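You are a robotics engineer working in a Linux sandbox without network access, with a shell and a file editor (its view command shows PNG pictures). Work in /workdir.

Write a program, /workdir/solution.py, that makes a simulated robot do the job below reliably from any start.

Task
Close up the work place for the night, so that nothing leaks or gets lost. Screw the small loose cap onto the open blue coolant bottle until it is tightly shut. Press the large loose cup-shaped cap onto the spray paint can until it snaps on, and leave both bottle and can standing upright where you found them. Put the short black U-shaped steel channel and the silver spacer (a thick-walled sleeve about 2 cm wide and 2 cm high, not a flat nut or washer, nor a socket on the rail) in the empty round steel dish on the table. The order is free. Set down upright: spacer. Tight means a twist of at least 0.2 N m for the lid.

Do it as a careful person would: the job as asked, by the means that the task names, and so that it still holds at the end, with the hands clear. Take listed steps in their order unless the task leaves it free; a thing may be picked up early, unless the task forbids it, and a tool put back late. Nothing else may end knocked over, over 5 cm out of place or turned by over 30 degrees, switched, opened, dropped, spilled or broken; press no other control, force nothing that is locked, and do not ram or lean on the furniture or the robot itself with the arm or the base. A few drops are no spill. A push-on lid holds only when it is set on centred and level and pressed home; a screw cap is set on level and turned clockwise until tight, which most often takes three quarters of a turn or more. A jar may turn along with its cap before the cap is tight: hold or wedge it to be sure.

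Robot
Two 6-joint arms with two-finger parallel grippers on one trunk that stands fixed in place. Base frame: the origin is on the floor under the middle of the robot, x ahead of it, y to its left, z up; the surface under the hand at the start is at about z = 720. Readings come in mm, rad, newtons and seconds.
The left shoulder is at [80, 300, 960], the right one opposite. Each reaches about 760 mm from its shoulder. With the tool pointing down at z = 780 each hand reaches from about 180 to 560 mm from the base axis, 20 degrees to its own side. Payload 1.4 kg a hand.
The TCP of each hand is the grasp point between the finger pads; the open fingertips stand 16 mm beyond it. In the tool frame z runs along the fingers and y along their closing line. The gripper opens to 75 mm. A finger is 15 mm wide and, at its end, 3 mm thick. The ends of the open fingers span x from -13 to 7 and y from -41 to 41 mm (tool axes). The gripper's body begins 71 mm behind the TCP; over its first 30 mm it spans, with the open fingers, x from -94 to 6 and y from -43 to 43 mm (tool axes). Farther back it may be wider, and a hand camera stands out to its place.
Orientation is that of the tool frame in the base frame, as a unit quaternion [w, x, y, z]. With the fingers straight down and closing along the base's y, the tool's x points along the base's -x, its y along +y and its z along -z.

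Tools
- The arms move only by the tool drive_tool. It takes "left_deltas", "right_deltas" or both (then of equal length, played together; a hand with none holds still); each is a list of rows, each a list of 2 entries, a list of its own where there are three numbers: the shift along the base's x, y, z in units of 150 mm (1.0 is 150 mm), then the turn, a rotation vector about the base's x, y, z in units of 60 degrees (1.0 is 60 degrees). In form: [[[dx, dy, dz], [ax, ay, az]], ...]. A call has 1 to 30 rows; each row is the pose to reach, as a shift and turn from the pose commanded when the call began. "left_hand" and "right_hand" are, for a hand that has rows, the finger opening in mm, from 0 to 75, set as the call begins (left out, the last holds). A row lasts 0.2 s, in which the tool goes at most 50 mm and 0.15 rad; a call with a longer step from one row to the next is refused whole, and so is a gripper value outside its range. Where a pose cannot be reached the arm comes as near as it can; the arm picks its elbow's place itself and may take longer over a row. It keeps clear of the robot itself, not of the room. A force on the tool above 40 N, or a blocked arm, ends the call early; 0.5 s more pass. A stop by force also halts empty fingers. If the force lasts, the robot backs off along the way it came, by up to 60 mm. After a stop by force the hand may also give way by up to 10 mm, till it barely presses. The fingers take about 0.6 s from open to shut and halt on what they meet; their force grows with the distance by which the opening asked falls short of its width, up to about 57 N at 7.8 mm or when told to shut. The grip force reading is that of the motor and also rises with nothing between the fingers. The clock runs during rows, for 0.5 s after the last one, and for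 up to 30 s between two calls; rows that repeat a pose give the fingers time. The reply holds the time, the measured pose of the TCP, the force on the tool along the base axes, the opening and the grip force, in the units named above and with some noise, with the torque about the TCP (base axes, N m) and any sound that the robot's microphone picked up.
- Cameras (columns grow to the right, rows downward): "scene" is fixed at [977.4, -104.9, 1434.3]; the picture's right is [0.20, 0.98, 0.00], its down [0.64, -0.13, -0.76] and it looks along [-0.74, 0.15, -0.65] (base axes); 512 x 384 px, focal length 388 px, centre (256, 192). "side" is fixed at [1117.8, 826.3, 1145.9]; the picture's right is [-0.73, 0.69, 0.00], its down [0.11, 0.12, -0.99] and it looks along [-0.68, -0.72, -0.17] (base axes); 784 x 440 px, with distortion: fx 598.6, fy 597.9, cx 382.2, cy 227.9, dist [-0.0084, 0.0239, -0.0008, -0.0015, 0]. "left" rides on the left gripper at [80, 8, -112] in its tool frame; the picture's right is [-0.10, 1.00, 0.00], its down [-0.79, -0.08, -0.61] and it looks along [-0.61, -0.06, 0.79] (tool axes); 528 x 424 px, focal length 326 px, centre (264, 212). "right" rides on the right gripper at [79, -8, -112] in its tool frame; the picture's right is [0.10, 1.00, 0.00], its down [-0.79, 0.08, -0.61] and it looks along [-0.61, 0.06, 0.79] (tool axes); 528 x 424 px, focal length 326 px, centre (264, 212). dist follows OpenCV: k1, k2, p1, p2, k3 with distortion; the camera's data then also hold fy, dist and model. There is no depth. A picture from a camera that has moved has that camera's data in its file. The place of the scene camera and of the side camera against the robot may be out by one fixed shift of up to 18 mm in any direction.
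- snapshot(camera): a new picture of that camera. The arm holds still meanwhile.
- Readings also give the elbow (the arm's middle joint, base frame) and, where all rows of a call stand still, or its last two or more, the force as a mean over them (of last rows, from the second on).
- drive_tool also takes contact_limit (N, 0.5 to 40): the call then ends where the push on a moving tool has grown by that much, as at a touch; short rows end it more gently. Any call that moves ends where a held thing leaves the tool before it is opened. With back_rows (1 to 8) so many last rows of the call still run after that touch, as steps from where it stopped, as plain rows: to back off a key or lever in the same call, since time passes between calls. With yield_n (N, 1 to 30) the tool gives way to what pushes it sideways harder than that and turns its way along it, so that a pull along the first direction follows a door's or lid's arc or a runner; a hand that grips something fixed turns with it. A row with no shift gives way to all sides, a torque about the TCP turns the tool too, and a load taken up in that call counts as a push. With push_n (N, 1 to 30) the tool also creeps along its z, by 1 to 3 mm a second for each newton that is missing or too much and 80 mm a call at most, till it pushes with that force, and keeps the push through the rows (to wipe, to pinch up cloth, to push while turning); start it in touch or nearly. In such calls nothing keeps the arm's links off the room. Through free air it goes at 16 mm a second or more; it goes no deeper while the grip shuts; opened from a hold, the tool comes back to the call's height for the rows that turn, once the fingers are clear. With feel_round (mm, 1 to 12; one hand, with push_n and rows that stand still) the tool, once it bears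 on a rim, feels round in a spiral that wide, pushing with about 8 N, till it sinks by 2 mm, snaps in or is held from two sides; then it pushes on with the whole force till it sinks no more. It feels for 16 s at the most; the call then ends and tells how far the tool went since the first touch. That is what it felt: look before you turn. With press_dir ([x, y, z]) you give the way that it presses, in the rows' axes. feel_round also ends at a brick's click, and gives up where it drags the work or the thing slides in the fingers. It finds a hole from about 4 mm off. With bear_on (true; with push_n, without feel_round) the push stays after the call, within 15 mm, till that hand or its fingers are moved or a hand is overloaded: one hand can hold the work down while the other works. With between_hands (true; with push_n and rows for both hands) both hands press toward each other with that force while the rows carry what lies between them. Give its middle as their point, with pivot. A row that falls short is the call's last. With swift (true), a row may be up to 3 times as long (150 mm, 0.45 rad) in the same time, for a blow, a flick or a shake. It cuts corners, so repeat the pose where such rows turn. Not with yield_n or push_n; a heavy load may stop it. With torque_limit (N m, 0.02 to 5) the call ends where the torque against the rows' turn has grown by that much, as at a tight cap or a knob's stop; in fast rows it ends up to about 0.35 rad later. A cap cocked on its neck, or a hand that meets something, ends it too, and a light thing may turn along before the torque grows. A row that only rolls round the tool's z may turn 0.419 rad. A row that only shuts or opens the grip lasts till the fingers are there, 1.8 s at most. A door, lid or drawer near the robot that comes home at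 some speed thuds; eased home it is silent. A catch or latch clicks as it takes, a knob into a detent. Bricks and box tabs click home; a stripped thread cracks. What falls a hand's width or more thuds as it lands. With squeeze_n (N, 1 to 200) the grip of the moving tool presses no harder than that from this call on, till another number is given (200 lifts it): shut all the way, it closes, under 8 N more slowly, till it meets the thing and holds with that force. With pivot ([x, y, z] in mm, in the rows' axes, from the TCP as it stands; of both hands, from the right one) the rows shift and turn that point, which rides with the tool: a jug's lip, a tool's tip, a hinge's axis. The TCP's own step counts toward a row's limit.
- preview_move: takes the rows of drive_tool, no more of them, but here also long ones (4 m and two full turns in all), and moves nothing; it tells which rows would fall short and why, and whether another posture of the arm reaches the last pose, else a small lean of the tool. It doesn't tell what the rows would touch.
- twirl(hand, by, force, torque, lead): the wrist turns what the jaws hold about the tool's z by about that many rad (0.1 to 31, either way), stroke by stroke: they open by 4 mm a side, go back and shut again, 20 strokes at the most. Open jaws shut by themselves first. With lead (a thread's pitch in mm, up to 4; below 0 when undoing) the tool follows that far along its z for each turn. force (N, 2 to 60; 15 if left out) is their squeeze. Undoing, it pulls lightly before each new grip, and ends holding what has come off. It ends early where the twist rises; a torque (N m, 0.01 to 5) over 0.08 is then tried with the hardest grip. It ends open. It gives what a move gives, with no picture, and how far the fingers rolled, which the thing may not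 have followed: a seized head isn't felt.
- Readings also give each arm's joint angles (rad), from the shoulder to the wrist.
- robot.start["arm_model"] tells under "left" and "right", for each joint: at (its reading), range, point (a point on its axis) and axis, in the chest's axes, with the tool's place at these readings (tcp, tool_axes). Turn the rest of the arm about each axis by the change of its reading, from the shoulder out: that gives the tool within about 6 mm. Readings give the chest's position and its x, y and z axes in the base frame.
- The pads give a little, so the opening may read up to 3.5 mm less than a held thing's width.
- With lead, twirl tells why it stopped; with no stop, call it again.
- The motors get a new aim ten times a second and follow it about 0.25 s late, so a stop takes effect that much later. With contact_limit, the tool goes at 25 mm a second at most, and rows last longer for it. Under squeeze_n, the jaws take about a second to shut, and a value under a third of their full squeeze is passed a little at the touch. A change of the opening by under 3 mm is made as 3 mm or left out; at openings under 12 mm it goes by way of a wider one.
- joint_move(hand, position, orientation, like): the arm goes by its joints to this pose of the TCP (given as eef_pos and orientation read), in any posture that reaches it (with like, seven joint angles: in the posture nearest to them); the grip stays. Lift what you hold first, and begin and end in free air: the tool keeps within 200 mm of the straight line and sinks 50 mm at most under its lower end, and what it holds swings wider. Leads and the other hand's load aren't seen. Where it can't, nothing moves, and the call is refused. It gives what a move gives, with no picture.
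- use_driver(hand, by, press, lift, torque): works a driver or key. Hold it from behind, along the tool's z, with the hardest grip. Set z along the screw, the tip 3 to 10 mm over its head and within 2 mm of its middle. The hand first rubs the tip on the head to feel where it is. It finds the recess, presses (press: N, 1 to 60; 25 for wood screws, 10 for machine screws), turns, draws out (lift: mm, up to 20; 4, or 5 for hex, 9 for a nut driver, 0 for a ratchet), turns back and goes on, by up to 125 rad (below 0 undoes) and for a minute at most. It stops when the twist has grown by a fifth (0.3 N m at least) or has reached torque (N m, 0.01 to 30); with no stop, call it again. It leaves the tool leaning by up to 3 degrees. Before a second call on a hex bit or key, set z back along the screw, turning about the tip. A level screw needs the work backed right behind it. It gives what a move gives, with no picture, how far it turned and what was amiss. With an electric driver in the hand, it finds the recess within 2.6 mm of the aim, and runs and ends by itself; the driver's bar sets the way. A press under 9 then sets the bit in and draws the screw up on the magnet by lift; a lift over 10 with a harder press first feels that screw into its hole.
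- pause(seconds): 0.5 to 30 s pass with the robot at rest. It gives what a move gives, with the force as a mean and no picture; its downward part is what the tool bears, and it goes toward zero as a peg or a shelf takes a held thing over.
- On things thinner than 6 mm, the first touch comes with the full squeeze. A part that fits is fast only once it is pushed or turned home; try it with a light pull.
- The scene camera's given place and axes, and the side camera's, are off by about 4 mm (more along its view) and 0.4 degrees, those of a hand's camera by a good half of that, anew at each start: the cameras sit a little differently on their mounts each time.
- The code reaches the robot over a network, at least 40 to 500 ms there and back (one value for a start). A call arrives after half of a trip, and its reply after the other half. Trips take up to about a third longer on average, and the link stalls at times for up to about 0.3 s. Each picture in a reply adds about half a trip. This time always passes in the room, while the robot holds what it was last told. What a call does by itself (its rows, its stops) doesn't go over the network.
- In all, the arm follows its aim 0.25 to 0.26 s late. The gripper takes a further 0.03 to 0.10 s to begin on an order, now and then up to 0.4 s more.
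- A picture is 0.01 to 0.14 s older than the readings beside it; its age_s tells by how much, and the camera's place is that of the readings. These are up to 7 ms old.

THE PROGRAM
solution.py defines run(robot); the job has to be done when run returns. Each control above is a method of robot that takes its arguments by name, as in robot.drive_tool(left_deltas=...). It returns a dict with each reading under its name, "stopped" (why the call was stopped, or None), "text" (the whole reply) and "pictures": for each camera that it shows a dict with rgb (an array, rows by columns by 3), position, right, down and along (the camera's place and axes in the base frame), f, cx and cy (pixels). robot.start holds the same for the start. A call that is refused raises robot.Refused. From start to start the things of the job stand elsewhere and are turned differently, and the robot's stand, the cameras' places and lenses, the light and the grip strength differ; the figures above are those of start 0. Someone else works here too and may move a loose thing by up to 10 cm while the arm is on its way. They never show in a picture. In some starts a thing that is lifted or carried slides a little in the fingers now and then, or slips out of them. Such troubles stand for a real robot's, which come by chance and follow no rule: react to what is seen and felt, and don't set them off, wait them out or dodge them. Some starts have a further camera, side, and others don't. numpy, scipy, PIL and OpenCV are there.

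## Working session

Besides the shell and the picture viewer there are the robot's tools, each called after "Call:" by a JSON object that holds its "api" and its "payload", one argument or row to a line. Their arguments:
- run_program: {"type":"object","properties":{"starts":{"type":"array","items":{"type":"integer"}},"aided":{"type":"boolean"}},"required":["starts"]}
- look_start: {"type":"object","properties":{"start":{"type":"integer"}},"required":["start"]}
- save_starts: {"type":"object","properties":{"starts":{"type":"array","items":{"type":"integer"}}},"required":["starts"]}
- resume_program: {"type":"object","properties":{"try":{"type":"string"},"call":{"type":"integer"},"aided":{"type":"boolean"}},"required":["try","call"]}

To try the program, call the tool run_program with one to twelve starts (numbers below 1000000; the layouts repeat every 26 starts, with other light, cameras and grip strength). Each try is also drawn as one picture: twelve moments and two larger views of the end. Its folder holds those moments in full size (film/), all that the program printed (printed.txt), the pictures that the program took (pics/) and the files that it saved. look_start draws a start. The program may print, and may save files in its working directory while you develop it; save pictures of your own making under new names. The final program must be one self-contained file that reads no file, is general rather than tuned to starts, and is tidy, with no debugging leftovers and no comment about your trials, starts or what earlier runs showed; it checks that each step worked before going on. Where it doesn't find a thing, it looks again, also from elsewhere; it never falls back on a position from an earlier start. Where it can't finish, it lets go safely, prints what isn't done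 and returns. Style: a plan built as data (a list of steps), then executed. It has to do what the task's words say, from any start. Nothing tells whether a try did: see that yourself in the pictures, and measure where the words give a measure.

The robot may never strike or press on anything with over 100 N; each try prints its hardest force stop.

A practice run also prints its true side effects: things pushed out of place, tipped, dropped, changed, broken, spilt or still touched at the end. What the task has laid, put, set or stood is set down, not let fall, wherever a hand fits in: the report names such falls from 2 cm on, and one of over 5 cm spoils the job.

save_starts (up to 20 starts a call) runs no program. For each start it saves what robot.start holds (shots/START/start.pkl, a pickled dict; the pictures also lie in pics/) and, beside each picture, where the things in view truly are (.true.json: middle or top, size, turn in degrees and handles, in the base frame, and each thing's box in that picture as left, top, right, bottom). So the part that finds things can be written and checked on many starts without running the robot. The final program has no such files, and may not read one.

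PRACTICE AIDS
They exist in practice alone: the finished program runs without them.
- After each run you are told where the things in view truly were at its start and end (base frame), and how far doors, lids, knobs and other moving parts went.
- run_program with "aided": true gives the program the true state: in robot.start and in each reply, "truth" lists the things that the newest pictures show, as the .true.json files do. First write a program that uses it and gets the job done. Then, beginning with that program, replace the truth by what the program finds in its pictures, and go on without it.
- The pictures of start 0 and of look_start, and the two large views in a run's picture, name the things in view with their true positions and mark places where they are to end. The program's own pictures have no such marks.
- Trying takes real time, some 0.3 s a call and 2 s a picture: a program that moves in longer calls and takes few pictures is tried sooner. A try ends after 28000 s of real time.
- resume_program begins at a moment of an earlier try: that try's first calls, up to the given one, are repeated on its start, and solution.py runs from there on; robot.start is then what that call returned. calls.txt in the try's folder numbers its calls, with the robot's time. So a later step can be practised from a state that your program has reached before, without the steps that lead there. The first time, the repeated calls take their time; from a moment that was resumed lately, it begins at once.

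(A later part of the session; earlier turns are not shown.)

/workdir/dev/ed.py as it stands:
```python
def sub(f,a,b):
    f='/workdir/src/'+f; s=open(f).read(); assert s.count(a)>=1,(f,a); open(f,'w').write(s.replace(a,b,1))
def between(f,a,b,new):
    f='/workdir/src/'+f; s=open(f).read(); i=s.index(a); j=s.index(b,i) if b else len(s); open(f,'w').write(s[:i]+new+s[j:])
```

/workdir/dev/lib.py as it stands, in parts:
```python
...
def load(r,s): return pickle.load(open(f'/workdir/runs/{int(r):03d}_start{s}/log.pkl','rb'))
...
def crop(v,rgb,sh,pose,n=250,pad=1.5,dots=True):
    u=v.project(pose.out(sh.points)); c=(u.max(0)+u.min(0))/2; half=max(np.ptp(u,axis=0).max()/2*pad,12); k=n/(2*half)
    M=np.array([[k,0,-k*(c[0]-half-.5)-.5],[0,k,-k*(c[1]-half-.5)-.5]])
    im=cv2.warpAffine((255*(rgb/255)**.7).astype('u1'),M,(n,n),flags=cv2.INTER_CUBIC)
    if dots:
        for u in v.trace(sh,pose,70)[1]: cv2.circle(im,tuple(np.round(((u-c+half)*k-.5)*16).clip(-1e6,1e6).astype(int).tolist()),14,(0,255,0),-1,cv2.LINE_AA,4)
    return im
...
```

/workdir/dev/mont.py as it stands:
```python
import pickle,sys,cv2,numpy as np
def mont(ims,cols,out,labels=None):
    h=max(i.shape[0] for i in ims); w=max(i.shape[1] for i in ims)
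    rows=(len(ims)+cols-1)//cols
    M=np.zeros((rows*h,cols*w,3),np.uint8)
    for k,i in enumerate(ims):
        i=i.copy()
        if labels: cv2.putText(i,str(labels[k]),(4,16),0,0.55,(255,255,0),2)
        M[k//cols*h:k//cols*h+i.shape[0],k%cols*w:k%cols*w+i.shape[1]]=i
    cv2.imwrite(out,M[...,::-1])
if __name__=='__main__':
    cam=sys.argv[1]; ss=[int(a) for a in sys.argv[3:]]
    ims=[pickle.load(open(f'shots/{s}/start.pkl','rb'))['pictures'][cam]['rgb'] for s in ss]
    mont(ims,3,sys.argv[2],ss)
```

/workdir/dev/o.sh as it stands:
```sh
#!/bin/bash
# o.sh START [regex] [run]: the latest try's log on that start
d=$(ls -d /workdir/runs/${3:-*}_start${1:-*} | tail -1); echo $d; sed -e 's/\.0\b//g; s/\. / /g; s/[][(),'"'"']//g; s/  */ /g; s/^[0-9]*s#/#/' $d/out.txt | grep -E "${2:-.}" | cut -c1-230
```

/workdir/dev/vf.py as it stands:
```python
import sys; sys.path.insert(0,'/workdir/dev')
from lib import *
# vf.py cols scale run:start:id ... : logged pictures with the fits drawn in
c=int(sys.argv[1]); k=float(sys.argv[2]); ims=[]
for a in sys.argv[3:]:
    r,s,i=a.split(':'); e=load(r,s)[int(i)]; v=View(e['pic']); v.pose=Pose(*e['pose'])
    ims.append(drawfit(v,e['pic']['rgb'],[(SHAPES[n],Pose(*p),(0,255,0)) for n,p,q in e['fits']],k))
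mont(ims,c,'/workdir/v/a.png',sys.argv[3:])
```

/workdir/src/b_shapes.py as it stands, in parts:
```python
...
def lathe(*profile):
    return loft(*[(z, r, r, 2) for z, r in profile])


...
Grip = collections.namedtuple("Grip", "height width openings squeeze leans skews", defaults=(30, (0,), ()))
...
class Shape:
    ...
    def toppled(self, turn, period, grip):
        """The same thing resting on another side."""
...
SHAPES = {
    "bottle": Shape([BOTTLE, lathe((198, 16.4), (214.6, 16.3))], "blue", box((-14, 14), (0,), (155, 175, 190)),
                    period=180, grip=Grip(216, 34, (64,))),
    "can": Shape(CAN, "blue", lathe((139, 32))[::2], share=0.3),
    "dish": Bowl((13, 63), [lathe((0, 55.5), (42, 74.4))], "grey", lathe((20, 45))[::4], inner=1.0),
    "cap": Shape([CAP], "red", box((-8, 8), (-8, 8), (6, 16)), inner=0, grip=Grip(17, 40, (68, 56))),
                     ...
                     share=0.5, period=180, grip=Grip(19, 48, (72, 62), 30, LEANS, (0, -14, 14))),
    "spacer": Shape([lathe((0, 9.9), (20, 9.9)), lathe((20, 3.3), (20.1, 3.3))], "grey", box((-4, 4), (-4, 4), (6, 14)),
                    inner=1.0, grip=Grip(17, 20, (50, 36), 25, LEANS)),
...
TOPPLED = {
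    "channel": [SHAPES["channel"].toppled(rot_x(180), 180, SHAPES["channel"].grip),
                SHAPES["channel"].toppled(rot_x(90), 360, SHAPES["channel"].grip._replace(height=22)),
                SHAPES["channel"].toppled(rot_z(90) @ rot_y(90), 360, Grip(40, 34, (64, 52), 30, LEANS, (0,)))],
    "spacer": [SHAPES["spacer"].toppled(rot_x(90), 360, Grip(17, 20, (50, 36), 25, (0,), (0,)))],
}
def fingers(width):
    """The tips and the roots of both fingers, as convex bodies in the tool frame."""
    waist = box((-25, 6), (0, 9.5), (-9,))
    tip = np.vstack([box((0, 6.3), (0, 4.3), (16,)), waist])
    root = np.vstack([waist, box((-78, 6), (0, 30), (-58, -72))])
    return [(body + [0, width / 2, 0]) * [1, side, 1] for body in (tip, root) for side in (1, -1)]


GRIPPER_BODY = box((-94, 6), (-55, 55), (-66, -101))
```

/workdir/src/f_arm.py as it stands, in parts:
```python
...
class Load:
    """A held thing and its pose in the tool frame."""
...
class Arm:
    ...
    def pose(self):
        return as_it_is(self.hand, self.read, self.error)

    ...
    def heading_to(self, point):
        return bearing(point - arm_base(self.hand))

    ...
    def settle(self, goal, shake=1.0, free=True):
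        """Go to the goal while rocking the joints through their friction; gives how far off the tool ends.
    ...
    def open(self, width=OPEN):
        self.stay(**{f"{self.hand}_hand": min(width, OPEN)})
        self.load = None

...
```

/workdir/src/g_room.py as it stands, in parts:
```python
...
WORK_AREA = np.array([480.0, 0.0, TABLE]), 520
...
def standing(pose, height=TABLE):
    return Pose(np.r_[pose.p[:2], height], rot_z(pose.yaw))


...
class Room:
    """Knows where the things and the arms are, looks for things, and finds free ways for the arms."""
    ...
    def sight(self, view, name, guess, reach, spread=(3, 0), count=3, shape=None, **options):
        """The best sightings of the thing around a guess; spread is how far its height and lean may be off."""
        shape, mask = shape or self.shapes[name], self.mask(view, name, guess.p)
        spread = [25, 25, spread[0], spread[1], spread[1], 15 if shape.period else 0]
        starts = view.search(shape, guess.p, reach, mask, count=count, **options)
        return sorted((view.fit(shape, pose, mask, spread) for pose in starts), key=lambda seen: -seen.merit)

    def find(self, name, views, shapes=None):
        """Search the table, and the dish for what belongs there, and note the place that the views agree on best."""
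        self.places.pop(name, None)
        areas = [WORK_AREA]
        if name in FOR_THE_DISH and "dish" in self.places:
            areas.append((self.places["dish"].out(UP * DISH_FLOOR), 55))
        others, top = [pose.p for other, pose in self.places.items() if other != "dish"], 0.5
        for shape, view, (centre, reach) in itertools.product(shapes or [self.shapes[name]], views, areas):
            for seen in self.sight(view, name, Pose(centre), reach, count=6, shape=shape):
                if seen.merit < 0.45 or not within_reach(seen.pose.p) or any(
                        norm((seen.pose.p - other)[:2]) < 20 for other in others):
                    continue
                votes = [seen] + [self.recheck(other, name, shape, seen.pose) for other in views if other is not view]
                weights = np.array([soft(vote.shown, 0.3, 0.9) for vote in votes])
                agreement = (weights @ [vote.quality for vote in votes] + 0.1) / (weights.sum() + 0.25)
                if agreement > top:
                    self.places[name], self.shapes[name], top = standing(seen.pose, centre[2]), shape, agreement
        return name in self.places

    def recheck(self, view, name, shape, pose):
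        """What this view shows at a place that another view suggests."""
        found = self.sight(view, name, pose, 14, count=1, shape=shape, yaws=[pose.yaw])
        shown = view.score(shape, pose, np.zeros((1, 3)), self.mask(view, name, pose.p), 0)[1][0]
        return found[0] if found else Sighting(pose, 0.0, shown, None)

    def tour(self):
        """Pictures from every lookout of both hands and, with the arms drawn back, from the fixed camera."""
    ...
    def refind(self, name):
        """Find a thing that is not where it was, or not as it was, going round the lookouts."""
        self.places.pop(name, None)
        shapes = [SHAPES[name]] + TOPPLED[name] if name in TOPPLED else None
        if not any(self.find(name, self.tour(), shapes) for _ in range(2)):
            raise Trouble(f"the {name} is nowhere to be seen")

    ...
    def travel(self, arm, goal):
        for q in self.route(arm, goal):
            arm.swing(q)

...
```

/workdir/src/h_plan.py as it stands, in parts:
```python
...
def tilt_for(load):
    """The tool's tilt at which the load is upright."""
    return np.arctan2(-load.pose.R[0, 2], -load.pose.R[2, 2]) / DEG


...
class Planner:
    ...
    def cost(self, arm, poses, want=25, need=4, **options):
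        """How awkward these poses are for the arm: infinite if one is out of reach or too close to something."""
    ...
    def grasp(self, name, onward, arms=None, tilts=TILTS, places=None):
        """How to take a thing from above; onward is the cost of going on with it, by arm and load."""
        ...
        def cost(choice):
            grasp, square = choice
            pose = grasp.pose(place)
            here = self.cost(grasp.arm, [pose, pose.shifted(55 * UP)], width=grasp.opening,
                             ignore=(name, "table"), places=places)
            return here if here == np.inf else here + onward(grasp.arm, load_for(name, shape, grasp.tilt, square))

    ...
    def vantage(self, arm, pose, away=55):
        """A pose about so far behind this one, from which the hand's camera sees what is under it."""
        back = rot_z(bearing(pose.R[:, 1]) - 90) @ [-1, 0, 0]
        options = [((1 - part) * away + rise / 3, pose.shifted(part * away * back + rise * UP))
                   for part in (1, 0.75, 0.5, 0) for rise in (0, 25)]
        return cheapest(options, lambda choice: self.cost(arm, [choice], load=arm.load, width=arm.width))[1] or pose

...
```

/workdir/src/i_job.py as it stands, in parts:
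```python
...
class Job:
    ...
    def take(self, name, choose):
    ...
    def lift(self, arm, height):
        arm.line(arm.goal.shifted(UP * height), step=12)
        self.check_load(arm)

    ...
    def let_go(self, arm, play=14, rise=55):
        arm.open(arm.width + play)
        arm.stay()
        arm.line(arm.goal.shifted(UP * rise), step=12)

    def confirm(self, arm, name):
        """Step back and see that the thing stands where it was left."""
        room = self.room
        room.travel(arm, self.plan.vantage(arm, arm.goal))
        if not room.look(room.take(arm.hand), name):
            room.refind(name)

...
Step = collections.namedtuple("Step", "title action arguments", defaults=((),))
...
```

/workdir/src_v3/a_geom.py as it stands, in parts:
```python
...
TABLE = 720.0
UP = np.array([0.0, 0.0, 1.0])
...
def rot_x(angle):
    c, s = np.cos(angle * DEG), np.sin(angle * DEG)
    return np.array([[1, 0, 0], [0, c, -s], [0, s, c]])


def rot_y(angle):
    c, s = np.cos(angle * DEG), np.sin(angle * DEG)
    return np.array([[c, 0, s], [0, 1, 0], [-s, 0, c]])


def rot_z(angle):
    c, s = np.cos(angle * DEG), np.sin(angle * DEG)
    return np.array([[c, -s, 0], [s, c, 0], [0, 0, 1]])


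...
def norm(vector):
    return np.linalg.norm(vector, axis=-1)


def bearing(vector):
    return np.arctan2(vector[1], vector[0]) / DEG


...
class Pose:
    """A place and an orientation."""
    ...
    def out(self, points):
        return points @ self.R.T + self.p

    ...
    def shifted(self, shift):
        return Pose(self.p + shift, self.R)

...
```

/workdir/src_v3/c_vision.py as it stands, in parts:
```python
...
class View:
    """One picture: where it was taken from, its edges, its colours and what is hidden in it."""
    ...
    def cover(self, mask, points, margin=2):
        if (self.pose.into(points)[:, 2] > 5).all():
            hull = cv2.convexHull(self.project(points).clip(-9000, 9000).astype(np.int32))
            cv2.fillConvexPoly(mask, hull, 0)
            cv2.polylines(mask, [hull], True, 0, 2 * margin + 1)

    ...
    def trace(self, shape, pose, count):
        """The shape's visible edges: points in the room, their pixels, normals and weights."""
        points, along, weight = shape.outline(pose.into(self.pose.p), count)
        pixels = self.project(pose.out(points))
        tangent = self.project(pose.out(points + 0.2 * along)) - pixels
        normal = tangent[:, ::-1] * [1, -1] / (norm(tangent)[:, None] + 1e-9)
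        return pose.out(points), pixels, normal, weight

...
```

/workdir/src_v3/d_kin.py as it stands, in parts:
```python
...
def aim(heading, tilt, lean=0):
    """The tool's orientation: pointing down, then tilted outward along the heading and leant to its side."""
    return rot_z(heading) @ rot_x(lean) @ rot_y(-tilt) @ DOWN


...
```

```bash
cd /workdir; cat dev/ex.sh; cat > exp/lie.py <<'EOF'

def topple(job):
    room,plan=job.room,job.plan
    arm=job.take("spacer",lambda: plan.grasp("spacer",lambda a,l:0,tilts=(35,40)))
    job.lift(arm,55)
    rng=np.random.default_rng(int(abs(arm.pose.p[0])*10))
    up=arm.load; sh=TOPPLED["spacer"][0]
    lying=min((Load("spacer",sh,up.pose@Pose(UP*10)@Pose([0,0,0],rot_z(-bearing(up.pose.R.T@[0,1,0])+90+h))@Pose([0,0,0],rot_y(90)@rot_z(90))@Pose(-UP*10)) for h in (0,180)),key=lambda l:abs(tilt_for(l)))
    foot=room.places["spacer"].p.copy(); foot[2]=TABLE; c=up.pose.out(UP*10)
    hs=[arm.heading_to(foot)+t for t in rng.permutation(np.arange(-75,76,15))]
    def P(h): R=aim(h,-28); return Pose(foot+UP*20-R@c,R)
    h=next(h for h in hs if plan.cost(arm,[P(h),P(h).shifted(50*UP)],width=32,ignore=("table","spacer"))<np.inf)
    room.travel(arm,P(h).shifted(50*UP)); arm.settle(P(h)); job.let_go(arm); del room.places["spacer"]
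PLAN=[PLAN[0],Step("topple",topple),PLAN[2]]
EOF
dev/ex.sh lie
```

```text
#!/bin/bash
# build an experiment: the sources, then exp/$1.py defining run, then the debug wrapper
cd /workdir; cat src/[a-y]_*.py exp/$1.py src/z_debug.py > solution.py; python -c "import ast;ast.parse(open('solution.py').read())"
```

Call:
{"api": "run_program", "payload": {
  "starts": [1,5,10,13],
  "aided": true
}}

```text
start 1: the program ran to its end; ended at 407 s after 154 calls; force stops 1, the hardest at 40 N; side effects: none; picture: runs/032_start1/film.png
truly, at the start (base frame, mm): coolant bottle middle [396.0, 195.0, 831.0], turned -87.0 degrees; spray can middle [414.0, -266.0, 809.0], turned -64.0 degrees; steel channel middle [372.0, -70.0, 733.0], turned -92.0 degrees; dish top [542.0, 35.0, 734.0], turned -154.0 degrees; steel spacer middle [323.0, -40.0, 730.0], turned -88.0 degrees; lid middle [540.0, 200.0, 731.0], turned -90.0 degrees; washer middle [600.0, 290.0, 721.0], turned -90.0 degrees; lid middle [520.0, -220.0, 746.0], turned -90.0 degrees; washer middle [600.0, 350.0, 721.0], turned -90.0 degrees; washer middle [608.0, 320.0, 721.0], turned -90.0 degrees; nut middle [607.0, 454.0, 724.0], turned -40.0 degrees; nut middle [601.0, 482.0, 724.0], turned -65.0 degrees; nut middle [595.0, 510.0, 724.0], turned -90.0 degrees; steel parts dish middle [542.0, 35.0, 741.0], turned -154.0 degrees; cross screwdriver middle [615.0, -400.0, 735.0], turned -86.0 degrees; hex key middle [730.0, 430.0, 722.0], turned -140.0 degrees
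truly, at the end (base frame, mm): coolant bottle middle [396.0, 195.0, 831.0], turned -87.0 degrees; spray can middle [414.0, -266.0, 809.0], turned -64.0 degrees; steel channel middle [372.0, -70.0, 733.0], turned -92.0 degrees; dish top [542.0, 35.0, 734.0], turned -154.0 degrees; steel spacer middle [529.0, 43.0, 744.0], turned -107.0 degrees; lid middle [520.0, -220.0, 746.0], turned -90.0 degrees; lid middle [540.0, 200.0, 731.0], turned -90.0 degrees; washer middle [600.0, 290.0, 721.0], turned -90.0 degrees; washer middle [600.0, 350.0, 721.0], turned -90.0 degrees; washer middle [608.0, 320.0, 721.0], turned -90.0 degrees; cross screwdriver middle [615.0, -400.0, 735.0], turned -86.0 degrees
truly, parts that move: pliers handle turns from 0 (shut) to 28 (open) degrees: 0 at the start, 0 to 0 on the way, 0 at the end

start 5: the program ran to its end; ended at 263 s after 94 calls; force stops 0; side effects: spacer tipped; picture: runs/032_start5/film.png
truly, at the start (base frame, mm): coolant bottle middle [455.0, 316.0, 831.0], turned -120.0 degrees; spray can middle [471.0, -256.0, 809.0], turned 161.0 degrees; steel channel middle [402.0, -12.0, 733.0], turned -94.0 degrees; dish top [578.0, -39.0, 734.0], turned 163.0 degrees; steel spacer middle [418.0, 57.0, 730.0], turned 40.0 degrees; lid middle [570.0, -220.0, 746.0], turned -90.0 degrees; cross screwdriver middle [665.0, -400.0, 735.0], turned -86.0 degrees; steel parts dish middle [578.0, -39.0, 741.0], turned 163.0 degrees; nut middle [645.0, 510.0, 724.0], turned -90.0 degrees; flat screwdriver middle [715.0, -420.0, 735.0], turned -83.0 degrees; nut middle [651.0, 482.0, 724.0], turned -65.0 degrees; nut middle [657.0, 454.0, 724.0], turned -40.0 degrees; insulating tape middle [675.0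, -585.0, 729.0], turned -90.0 degrees
truly, at the end (base frame, mm): coolant bottle middle [455.0, 316.0, 831.0], turned -120.0 degrees; spray can middle [471.0, -256.0, 809.0], turned 161.0 degrees; steel channel middle [402.0, -12.0, 733.0], turned -94.0 degrees; dish top [578.0, -39.0, 734.0], turned 163.0 degrees; steel spacer middle [546.0, -59.0, 744.0], turned 140.0 degrees; lid middle [570.0, -220.0, 746.0], turned -90.0 degrees; lid middle [590.0, 200.0, 731.0], turned -90.0 degrees
truly, parts that move: pliers handle turns from 0 (shut) to 28 (open) degrees: 0 at the start, 0 to 0 on the way, 0 at the end

start 10: the program ran to its end; ended at 73 s after 30 calls; force stops 0; side effects: spacer is still touched; picture: runs/032_start10/film.png
truly, at the start (base frame, mm): coolant bottle middle [478.0, 355.0, 831.0], turned -102.0 degrees; spray can middle [364.0, -166.0, 809.0], turned 15.0 degrees; steel channel middle [373.0, 43.0, 733.0], turned -67.0 degrees; dish top [552.0, -14.0, 734.0], turned 14.0 degrees; steel spacer middle [412.0, 113.0, 730.0], turned -25.0 degrees; lid middle [520.0, -170.0, 746.0], turned -90.0 degrees; cross screwdriver middle [615.0, -350.0, 735.0], turned -86.0 degrees; flat screwdriver middle [665.0, -370.0, 735.0], turned -83.0 degrees; nut middle [595.0, 560.0, 724.0], turned -90.0 degrees; nut middle [601.0, 532.0, 724.0], turned -65.0 degrees; nut middle [607.0, 504.0, 724.0], turned -40.0 degrees; socket middle [612.0, 636.0, 742.0], turned -90.0 degrees; steel parts dish middle [552.0, -14.0, 741.0], turned 14.0 degrees; insulating tape middle [625.0, -535.0, 729.0], turned -90.0 degrees; socket middle [612.0, 669.0, 742.0], turned -90.0 degrees; socket middle [612.0, 702.0, 742.0], turned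 -90.0 degrees
truly, at the end (base frame, mm): coolant bottle middle [478.0, 355.0, 831.0], turned -102.0 degrees; spray can middle [364.0, -166.0, 809.0], turned 15.0 degrees; steel channel middle [373.0, 43.0, 733.0], turned -67.0 degrees; dish top [552.0, -14.0, 734.0], turned 14.0 degrees; steel spacer middle [407.0, 106.0, 770.0], turned -24.0 degrees; steel parts dish middle [552.0, -14.0, 741.0], turned 14.0 degrees; lid middle [540.0, 250.0, 731.0], turned -90.0 degrees; lid middle [520.0, -170.0, 746.0], turned -90.0 degrees; washer middle [600.0, 340.0, 721.0], turned -90.0 degrees; washer middle [608.0, 370.0, 721.0], turned -90.0 degrees; long tube offcut middle [767.0, 105.0, 728.0], turned -90.0 degrees; washer middle [600.0, 400.0, 721.0], turned -90.0 degrees; pliers handle middle [825.0, 44.0, 732.0], turned to 0.0 degrees (shut 0.0, open 28.0); long tube offcut middle [848.0, 111.0, 728.0], turned -90.0 degrees
truly, parts that move: pliers handle turns from 0 (shut) to 28 (open) degrees: 0 at the start, 0 to 0 on the way, 0 at the end

start 13: the program ran to its end; ended at 62 s after 29 calls; force stops 0; side effects: spacer is still touched; picture: runs/032_start13/film.png
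truly, at the start (base frame, mm): coolant bottle middle [456.0, 276.0, 831.0], turned 108.0 degrees; spray can middle [359.0, -58.0, 809.0], turned -100.0 degrees; steel channel middle [409.0, 39.0, 733.0], turned -97.0 degrees; dish top [548.0, 121.0, 734.0], turned -178.0 degrees; steel spacer middle [404.0, 131.0, 730.0], turned 40.0 degrees; lid middle [520.0, -170.0, 746.0], turned -90.0 degrees; cross screwdriver middle [615.0, -350.0, 735.0], turned -86.0 degrees; lid middle [540.0, 250.0, 731.0], turned -90.0 degrees; flat screwdriver middle [665.0, -370.0, 735.0], turned -83.0 degrees; washer middle [600.0, 340.0, 721.0], turned -90.0 degrees; steel parts dish middle [548.0, 121.0, 741.0], turned -178.0 degrees; washer middle [608.0, 370.0, 721.0], turned -90.0 degrees; washer middle [600.0, 400.0, 721.0], turned -90.0 degrees; insulating tape middle [625.0, -535.0, 729.0], turned -90.0 degrees; sponge middle [750.0, -280.0, 736.0]; nut middle [607.0, 504.0, 724.0], turned -40.0 degrees
truly, at the end (base frame, mm): coolant bottle middle [456.0, 276.0, 831.0], turned 108.0 degrees; spray can middle [359.0, -58.0, 809.0], turned -100.0 degrees; steel channel middle [409.0, 39.0, 733.0], turned -97.0 degrees; dish top [548.0, 121.0, 734.0], turned -178.0 degrees; steel spacer middle [401.0, 133.0, 779.0], turned 40.0 degrees; steel parts dish middle [548.0, 121.0, 741.0], turned -178.0 degrees; lid middle [540.0, 250.0, 731.0], turned -90.0 degrees; washer middle [600.0, 340.0, 721.0], turned -90.0 degrees; washer middle [608.0, 370.0, 721.0], turned -90.0 degrees; lid middle [520.0, -170.0, 746.0], turned -90.0 degrees; washer middle [600.0, 400.0, 721.0], turned -90.0 degrees; long tube offcut middle [767.0, 105.0, 728.0], turned -90.0 degrees; nut middle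 [607.0, 504.0, 724.0], turned -40.0 degrees; cross screwdriver middle [615.0, -350.0, 735.0], turned -86.0 degrees; pliers handle middle [825.0, 44.0, 732.0], turned to 0.0 degrees (shut 0.0, open 28.0)
truly, parts that move: pliers handle turns from 0 (shut) to 28 (open) degrees: 0 at the start, 0 to 0 on the way, 0 at the end
```

```bash
cd /workdir; dev/o.sh 1 | cut -c1-170; dev/o.sh 5 | cut -c1-170; dev/o.sh 10 | tail -6| cut -c1-170;  dev/o.sh 13 | tail -4| cut -c1-170
```

```text
/workdir/runs/032_start1
#17 survey 3.4 -0.8 -0.8 1.2 0.8 3.9 -2.2 3.7 2.4 -0.9 -1.9 1.4 bottle392 198 can 411 -264 cap536 203 channel367 -68 cup 517 -218 dish538 38 spacer318 -37
#22 8 look l spacer 321.5 -38.2 720.2 y0 q0.84 s1.00 T323 -40 720 y-88 t0
#24 9 look l spacer 322.7 -36.9 720.8 y0 q0.74 s1.00 T323 -40 720 y-88 t0
#25 at spacer left h-53 t35 l0 o50 -0.3 0.4 0.1 T323 -40 720 y-88 t0
#29 10 load spacer pinch -0.8 0.8 17 tilt35.9 q0.86 w18.5 319.9 -33.2 767.2 T320 -35 766 y-88 t1
#32 release T321 -46 720 y176 t63
#35 let go spacerT315 -51 717 y143 t90
Trouble in trying to stand the spacer in the dish: the spacer is nowhere to be seen.
#94 refound spacer 310 -48.7 720 143 1 T315 -51 717 y143 t90
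#97 40 look r spacer 305.1 -43.2 729.3 y-38 q0.79 s1.00 T315 -51 717 y143 t90
#99 41 look r spacer 305.6 -44.7 730.2 y-38 q0.82 s1.00 T315 -51 717 y143 t90
#100 | stopped in row 7 right hand: the force on the tool passed its limit at 40 N the readings are from after the stop; the commanded pose is now the measured one
Trouble in trying to stand the spacer in the dish: stopped in row 7 right hand: the force on the tool passed its limit at 40 N the readings are from after the stop; the c
#110 42 look r spacer 305 -43.5 729.5 y142 q0.79 s1.00 T315 -51 717 y143 t90
#113 43 look r spacer 305.6 -43.9 730 y142 q0.83 s1.00 T315 -51 717 y143 t90
#114 at spacer right h52 t40 l0 o50 1.6 0.7 1.4 T315 -51 717 y143 t90
#118 44 load spacer pinch 0.2 -2.5 18.1 tilt40.2 q0.80 w19 301.4 -48.8 779.7 T311 -56 766 y145 t89
#121 45 load spacer pinch 0.2 -8 6.3 tilt-49.8 q0.76 w19 304.8 -45 739.9 T318 -51 735 y-94 t27
#123 touch 2.6 T320 -50 719 y-99 t25
#123 release T320 -50 719 y-99 t25
#126 let go spacerT318 -46 720 y-96 t0
#128 46 look r spacer 307.9 -45 717.7 y-0 q0.76 s1.00 T318 -46 720 y-96 t0
#131 47 look r spacer 311.2 -36.5 725.7 y0 q0.86 s1.00 T318 -46 720 y-96 t0
#134 48 look r spacer 309.9 -37.9 725.9 y-0 q0.82 s1.00 T318 -46 720 y-96 t0
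#135 at spacer right h46 t25 l0 o50 0 1.3 1.1 T318 -46 720 y-96 t0
#139 49 load spacer pinch -0.4 -0.4 18 tilt25.9 q0.92 w18.5 306.4 -40.3 759.5 T314 -49 753 y-96 t1
#142 50 load spacer pinch -0.3 -0.4 18.1 tilt25 q0.76 w18.5 483.7 19.2 797.8 T486 13 791 y-106 t1
#142 50 look r dish 537 38.6 728.5 y-0 q0.81 s0.83 T542 35 720 y-154 t0
#145 51 load spacer pinch -0.3 -0.1 19 tilt24.2 q0.73 w18.5 527.7 50.2 760 T530 43 752 y-107 t0
#147 touch -0.7 T530 43 735 y-107 t1
#147 release T530 43 735 y-107 t1
#150 let go spacerT529 43 734 y-107 t0
#152 52 look r spacer 526.2 50 741.5 y-0 q0.69 s1.00 T529 43 734 y-107 t0
All is done.
#154 end; cpu 177
/workdir/runs/032_start5
#17 survey -0.9 1.6 0.9 -0.1 2.7 2.8 1.4 2.2 -2.4 -0.6 -3.4 1.7 bottle452 318 can 471 -257 cap589 202 channel401 -12 cup 570 -220 dish577 -38 spacer417 58
#21 8 look l spacer 416.8 50.6 722.6 y0 q0.82 s1.00 T418 57 720 y40 t0
#23 9 look l spacer 418.1 51.5 723.2 y-0 q0.73 s1.00 T418 57 720 y40 t0
#24 at spacer left h-79 t35 l0 o50 0.5 0.1 0.5 T418 57 720 y40 t0
#28 10 load spacer pinch 0.3 -1 16.6 tilt35.5 q0.84 w18.9 411 56.5 770 T412 60 765 y40 t1
#30 release T424 56 719 y145 t62
#33 let go spacerT430 58 716 y126 t90
#48 refound spacer 427.7 51.8 720 -54 1 T430 58 716 y126 t90
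#51 19 look r spacer 427.3 69.2 727.5 y-54 q0.77 s1.00 T430 58 716 y126 t90
#53 20 look r spacer 426.8 67.5 729.1 y-54 q0.80 s1.00 T430 58 716 y126 t90
#54 at spacer right h36 t40 l0 o50 0.6 0.9 0.7 T430 58 716 y126 t90
#58 21 load spacer pinch -0 2.1 17.2 tilt40.4 q0.69 w19.2 420.8 60.1 770.9 T424 52 757 y125 t92
#61 22 load spacer pinch -0.1 7.9 9.1 tilt-50.5 q0.89 w18.9 413.1 69.4 732.3 T420 53 718 y-172 t154
#63 touch 11.2 T424 57 720 y-172 t155
#63 release T424 57 720 y-172 t155
#66 let go spacerT417 64 720 y-177 t180
#68 23 look r spacer 414.2 76.5 724 y-0 q0.71 s1.00 T417 64 720 y-177 t180
#71 24 look r spacer 416.1 73.6 725.6 y-0 q0.78 s1.00 T417 64 720 y-177 t180
#74 25 look r spacer 415 73.7 725.6 y-0 q0.74 s1.00 T417 64 720 y-177 t180
#75 at spacer right h62 t20 l0 o50 0.2 0.1 0.1 T417 64 720 y-177 t180
#79 26 load spacer pinch -0.6 -1.1 17.3 tilt17.9 q0.83 w19.2 413.4 71.5 754.9 T415 60 749 y-177 t179
#82 27 load spacer pinch -0.5 -0.2 16.6 tilt19.2 q0.78 w19.2 494.4 -77.9 787.8 T494 -80 784 y143 t178
#82 27 look r dish 577.8 -37.1 725 y-0 q0.79 s0.62 T578 -39 720 y163 t0
#85 28 load spacer pinch -0.6 -1.3 17.6 tilt17.3 q0.83 w18.9 548.1 -52.9 755.2 T547 -58 752 y143 t180
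#87 touch 2.4 T546 -59 736 y143 t178
#87 release T546 -59 736 y143 t178
#90 let go spacerT546 -59 734 y140 t180
#92 29 look r spacer 545.9 -54.2 737.7 y0 q0.81 s1.00 T546 -59 734 y140 t180
All is done.
#94 end; cpu 71
 action*arguments
 ~~~~~~^^^^^^^^^^^^
 File "solution.py" line 1672 in topple
 h=nexth for h in hs if plan.costarmPhPh.shifted50*UPwidth=32ignore="table""spacer"<np.inf
StopIteration
#30 end; cpu 21
 File "solution.py" line 1672 in topple
 h=nexth for h in hs if plan.costarmPhPh.shifted50*UPwidth=32ignore="table""spacer"<np.inf
StopIteration
#29 end; cpu 21
```

```bash
cd /workdir; sed -n 98,103p runs/032_start1/calls.txt | cut -c1-400; cat > /tmp/t.py <<'EOF'
import sys; sys.path.insert(0,'/workdir/dev')
from lib import *
T=pickle.load(open('/workdir/runs/032_start1/trace.pkl','rb'))
for t in T:
    if t[0]=='settle' and t[1]=='right': print(t[2],t[3]-t[2],t[4],t[5])
L=load(32,1)
for i in (40,41,42,43): print(i,L[i]['tool'][0],L[i]['n'])
EOF
python /tmp/t.py | head -20; python dev/vf.py 2 1 32:1:41 32:1:43
```

```text
98 271.1 s drive_tool
99 271.1 s snapshot
100 273.2 s drive_tool
101 274.2 s drive_tool
102 275.0 s drive_tool
103 276.0 s drive_tool
[ 43.   20.8 148.6 -33.    8.5   5.1] [-0.1  0.2  0.1 -0.1  0.2 -0. ] [-0.9 -0.9 -1.5] True
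[ 43.   20.7 148.7 -33.1   8.2   4.8] [ 0.   0.1  0.3 -0.1  0.1  0.4] [-1.6 -1.  -1.4] True
[ 43.   20.7 148.7 -33.1   8.2   4.8] [-0.1  0.1 -0.2  0.3  0.2  0.1] [ 0.1  0.  -0.3] True
[ 42.9  28.3 148.8 -40.8   8.3   4.9] [-0.  -0.2 -0.2  0.1 -0.1  0. ] [1.6 0.7 1.4] False
[ 58.2  52.8  87.6  52.4 -14.6  43.2] [-0.1 -0.1  0.3 -0.3  0.4  0.3] [-0.3 -0.3 -1. ] True
[ 58.2  56.4  87.3  49.1 -14.6  43.1] [-0.1 -0.7 -0.3  0.7 -0.6 -0.2] [2.8 1.  6.6] False
[ 58.2  55.4  87.4  50.  -14.6  43.1] [ 0.   0.1 -0.3  0.1 -0.2 -0.1] [0.9 0.7 0.5] False
[ 45.1  24.1 131.4  -4.3   2.6  -1.7] [ 0.1 -0.1 -0.8  1.1 -0.5 -0.3] [1.5 0.9 2.3] True
[ 45.1  24.1 131.4  -4.3   2.6  -1.7] [-0.1  0.1  0.2 -0.2  0.1  0.1] [-0.4 -0.9 -1.1] True
[ 45.1  29.2 132.6 -10.7   2.6  -1.7] [ 0.2 -0.1 -0.1  0.  -0.1 -0.2] [0.  1.3 1.1] False
[36.1 65.  52.  34.3  1.9 -3.1] [ 0.1  0.2 -0.1  0.1 -0.2 -0.1] [-1.   0.4 -1.6] True
[36.  68.1 50.9 33.   2.  -3.1] [ 0.  -0.3  0.  -0.3  0.1 -0.1] [1.2 1.9 3.3] False
[36.  67.8 50.8 33.5  2.  -3.1] [-0.  -0.1  0.   0.   0.3 -0.2] [-0.4  0.6  0.5] False
40 [308.8 -53.2 796.1] 97
41 [300.5 -48.7 773.9] 99
42 [304.6 -47.8 807. ] 110
43 [301.7 -47.7 775.1] 113
```

View /workdir/v/a.png

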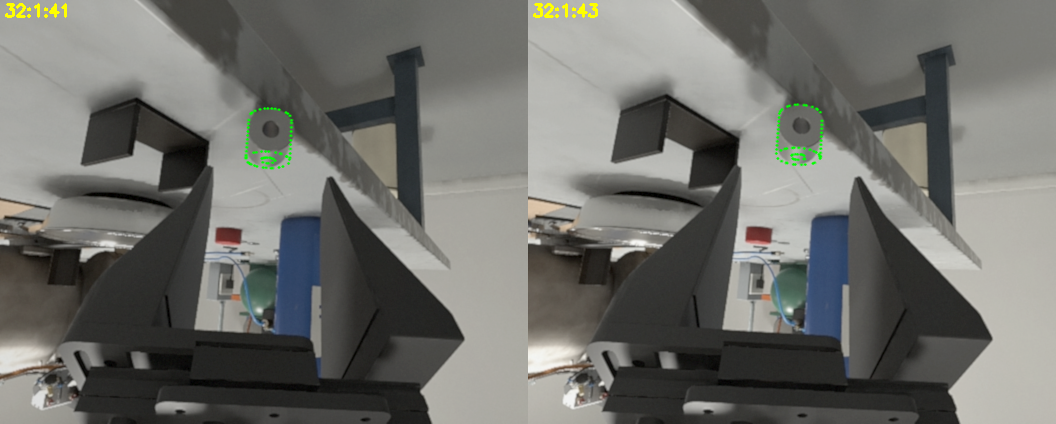

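```bash
cd /workdir; cat > dev/refit.py <<'EOF'
import sys; sys.path.insert(0,'/workdir/dev')
from lib import *; import types
def views_of(L,ids):
    vs=[]
    for i in ids:
        e=L[i]; v=View(e['pic']); v.pose=Pose(*e['pose']); v.camera=e['cam']
        if e['tool']:
            v.tool=Pose(*e['tool'])
            for body in fingers(e['width'])+[GRIPPER_BODY]: v.cover(v.open,v.tool.out(body))
        vs.append(v)
    return vs
def room_of(e):
    r=Room.__new__(Room); r.arms={}; r.places={n:Pose(*p) for n,p in e['places'].items()}; r.shapes=dict(SHAPES); return r
EOF
cat > /tmp/t.py <<'EOF'
import sys; sys.path.insert(0,'/workdir/dev')
from refit import *
L=load(32,1); print([(i,e['cam'][0]) for i,e in enumerate(L)][10:41])
for ids in (range(11,18),range(18,25),range(25,32),range(32,39)):
    vs=views_of(L,ids); room=room_of(L[ids[0]]); sh=TOPPLED['spacer'][0]; P=Pose([310,-48.7,720],rot_z(143))
    print([ (v.camera[0],round(s.quality,2),round(s.shown,2)) for v in vs for s in [room.recheck(v,'spacer',sh,P)]])
    print([ (v.camera[0],s.pose.p.round(),round(s.merit,2)) for v in vs for s in room.sight(v,'spacer',Pose(WORK_AREA[0]),WORK_AREA[1],count=6,shape=sh) if norm((s.pose.p-P.p)[:2])<30])
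EOF
python /tmp/t.py
```

```text
[(10, 'l'), (11, 's'), (12, 'l'), (13, 'l'), (14, 'l'), (15, 'r'), (16, 'r'), (17, 'r'), (18, 's'), (19, 'l'), (20, 'l'), (21, 'l'), (22, 'r'), (23, 'r'), (24, 'r'), (25, 's'), (26, 'l'), (27, 'l'), (28, 'l'), (29, 'r'), (30, 'r'), (31, 'r'), (32, 's'), (33, 'l'), (34, 'l'), (35, 'l'), (36, 'r'), (37, 'r'), (38, 'r'), (39, 's'), (40, 'r')]
[('s', np.float64(0.54), np.float64(1.0)), ('l', 0.0, np.float64(0.0)), ('l', np.float64(0.56), np.float64(1.0)), ('l', 0.0, np.float64(0.0)), ('r', 0.0, np.float64(0.0)), ('r', np.float64(0.56), np.float64(1.0)), ('r', np.float64(0.56), np.float64(1.0))]
[('r', array([307., -38., 720.]), np.float64(0.62)), ('r', array([310., -40., 720.]), np.float64(0.6))]
[('s', np.float64(0.56), np.float64(1.0)), ('l', 0.0, np.float64(0.0)), ('l', np.float64(0.52), np.float64(1.0)), ('l', 0.0, np.float64(0.0)), ('r', 0.0, np.float64(0.0)), ('r', np.float64(0.53), np.float64(1.0)), ('r', np.float64(0.54), np.float64(1.0))]
[('r', array([310., -41., 720.]), np.float64(0.58))]
[('s', np.float64(0.55), np.float64(1.0)), ('l', 0.0, np.float64(0.0)), ('l', np.float64(0.48), np.float64(1.0)), ('l', 0.0, np.float64(0.0)), ('r', 0.0, np.float64(0.0)), ('r', np.float64(0.56), np.float64(1.0)), ('r', np.float64(0.54), np.float64(1.0))]
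[('r', array([307., -38., 720.]), np.float64(0.63)), ('r', array([310., -40., 720.]), np.float64(0.61))]
[('s', np.float64(0.53), np.float64(1.0)), ('l', 0.0, np.float64(0.0)), ('l', np.float64(0.6), np.float64(1.0)), ('l', 0.0, np.float64(0.0)), ('r', 0.0, np.float64(0.0)), ('r', np.float64(0.51), np.float64(1.0)), ('r', np.float64(0.55), np.float64(1.0))]
[('l', array([310., -49., 720.]), np.float64(0.6)), ('r', array([306., -39., 720.]), np.float64(0.61))]
```

```bash
cd /workdir; cat > /tmp/e1.py <<'EOF'
import sys; sys.path.insert(0,'/workdir/dev')
from ed import *
sub('b_shapes.py',"lathe((20, 3.3), (20.1, 3.3))]","lathe((-0.1, 3.3), (20.1, 3.3))]")
sub('b_shapes.py',"toppled(rot_x(90), 360, Grip(17, 20","toppled(rot_x(90), 180, Grip(17, 20")
EOF
python /tmp/e1.py; sed -i 's/round(s.quality,2),round(s.shown,2)/float(round(s.quality,2))/; s/round(s.merit,2)/float(round(s.merit,2))/' /tmp/t.py; python /tmp/t.py | tail -8; cat > /tmp/t2.py <<'EOF'
import sys; sys.path.insert(0,'/workdir/dev')
from refit import *
# upright against lying fits on close looks
for r,s,ids in ((32,1,(8,9,40,41,46,47,52)),(32,5,(8,9,19,20,23,24,29)),(31,0,range(8,22)),(31,6,range(8,22)),(31,8,range(8,22))):
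    L=load(r,s)
    for i in ids:
        e=L[i]
        if 'look spacer' not in e['tag']: continue
        v=views_of(L,[i])[0]; room=room_of(e); P=Pose(*e['fits'][0][1])
        print(r,s,i,e['truth']['spacer']['tilt'],[ (float(round(x.quality,2)),x.pose.p.round()) for sh in (SHAPES['spacer'],TOPPLED['spacer'][0]) for x in room.sight(v,'spacer',standing(P,P.p[2]),25,shape=sh)[:1]])
EOF
python /tmp/t2.py
```

```text
[('s', 0.53), ('l', 0.0), ('l', 0.58), ('l', 0.0), ('r', 0.0), ('r', 0.49), ('r', 0.56)]
[('l', array([310., -49., 720.]), 0.58), ('r', array([310., -40., 720.]), 0.59)]
[('s', 0.53), ('l', 0.0), ('l', 0.57), ('l', 0.0), ('r', 0.0), ('r', 0.48), ('r', 0.55)]
[('r', array([307., -39., 720.]), 0.61)]
[('s', 0.55), ('l', 0.0), ('l', 0.52), ('l', 0.0), ('r', 0.0), ('r', 0.49), ('r', 0.56)]
[('r', array([307., -38., 720.]), 0.63)]
[('s', 0.55), ('l', 0.0), ('l', 0.61), ('l', 0.0), ('r', 0.0), ('r', 0.45), ('r', 0.58)]
[('l', array([310., -49., 720.]), 0.61), ('r', array([306., -38., 720.]), 0.61)]
32 1 8 0 [(0.84, array([321., -38., 720.])), (0.52, array([319., -35., 719.]))]
32 1 9 0 [(0.74, array([323., -38., 721.])), (0.5, array([327., -45., 720.]))]
32 1 40 90 [(0.31, array([306., -42., 728.])), (0.78, array([305., -44., 730.]))]
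32 1 41 90 [(0.33, array([308., -42., 728.])), (0.83, array([306., -45., 730.]))]
32 1 46 0 [(0.73, array([308., -45., 716.])), (0.44, array([303., -51., 718.]))]
32 1 47 0 [(0.86, array([311., -37., 726.])), (0.53, array([311., -37., 727.]))]
32 1 52 0 [(0.66, array([526.,  50., 742.])), (0.46, array([514.,  44., 742.]))]
32 5 8 0 [(0.81, array([417.,  51., 723.])), (0.55, array([416.,  55., 722.]))]
32 5 9 0 [(0.69, array([418.,  52., 723.])), (0.39, array([419.,  43., 722.]))]
32 5 19 90 [(0.35, array([421.,  63., 731.])), (0.8, array([426.,  68., 728.]))]
32 5 20 90 [(0.39, array([422.,  64., 731.])), (0.79, array([427.,  68., 729.]))]
32 5 23 180 [(0.7, array([415.,  76., 726.])), (0.48, array([415.,  75., 722.]))]
32 5 24 180 [(0.77, array([416.,  74., 726.])), (0.58, array([416.,  74., 724.]))]
32 5 29 180 [(0.82, array([546., -54., 737.])), (0.49, array([546., -54., 738.]))]
31 0 15 0 [(0.84, array([354., -16., 718.])), (0.56, array([354., -16., 719.]))]
31 0 16 0 [(0.85, array([355., -17., 718.])), (0.53, array([366.,  -3., 721.]))]
31 0 20 0 [(0.83, array([530., -61., 734.])), (0.61, array([516., -47., 734.]))]
31 6 15 0 [(0.7, array([452., -68., 722.])), (0.49, array([455., -63., 718.]))]
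31 6 16 0 [(0.86, array([453., -67., 723.])), (0.51, array([453., -67., 724.]))]
31 6 17 0 [(0.78, array([453., -68., 723.])), (0.56, array([446., -72., 721.]))]
31 6 21 0 [(0.53, array([ 615., -117.,  740.])), (0.66, array([ 630., -112.,  740.]))]
31 8 16 0 [(0.89, array([380., 116., 721.])), (0.54, array([379., 117., 722.]))]
31 8 17 0 [(0.83, array([380., 116., 721.])), (0.57, array([387., 112., 717.]))]
31 8 21 0 [(0.83, array([592.,  32., 738.])), (0.4, array([612.,  18., 737.]))]
```

```bash
cd /workdir; cat > dev/cr.py <<'EOF'
import sys; sys.path.insert(0,'/workdir/dev')
from lib import *
# cr.py cols pad run:start:id ... : crops round the fitted thing
c=int(sys.argv[1]); pad=float(sys.argv[2]); ims=[]
for a in sys.argv[3:]:
    r,s,i=a.split(':'); e=load(r,s)[int(i)]; v=View(e['pic']); v.pose=Pose(*e['pose']); n,p,q=e['fits'][-1]
    ims.append(crop(v,e['pic']['rgb'],SHAPES[n],Pose(*p),250,pad))
mont(ims,c,'/workdir/v/a.png',sys.argv[3:])
EOF
python dev/cr.py 4 4 31:6:21 31:0:20 31:8:21 32:1:52
```

```text
(no output)
```

View /workdir/v/a.png

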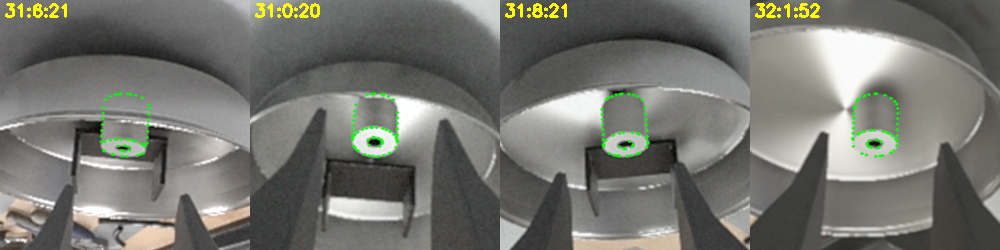

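```bash
cd /workdir; cat > /tmp/e1.py <<'EOF'
import sys; sys.path.insert(0,'/workdir/dev')
from ed import *
sub('i_job.py','''        """Step back and see that the thing stands where it was left."""
        room = self.room
        room.travel(arm, self.plan.vantage(arm, arm.goal))
''','''        """See that the thing stands where it was left; for the tall bottle the hand steps back."""
        room = self.room
        if name == "bottle":
            room.travel(arm, self.plan.vantage(arm, arm.goal))
''')
sub('g_room.py',"def find(self, name, views, shapes=None):","def find(self, name, views, shapes=None, least=0.5):")
sub('g_room.py',"""if other != "dish"], 0.5""","""if other != "dish"], least""")
sub('g_room.py',"self.find(name, self.tour(), shapes) for _ in range(2))","self.find(name, self.tour(), shapes, least) for least in (0.5, 0.44))")
EOF
python /tmp/e1.py; dev/mk.sh; cat > dev/sum.sh <<'EOF'
#!/bin/bash
# sum.sh RUN: the notable lines of every try of a run
for d in $(ls -d /workdir/runs/$1_start* | sort -t t -k3 -n); do s=${d##*start}; echo "== $s: $(grep -c 'neck' $d/out.txt) necks; $(tail -1 $d/out.txt)"; /workdir/dev/o.sh $s 'Trouble|MOVE|SLIP|BLOCK|Not done|refound|FAILED|Error|reach|thud|File' $1 | tail -n +2 | cut -c1-170 | head -${2:-8}; done
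EOF
chmod +x dev/sum.sh
```

```text
(no output)
```

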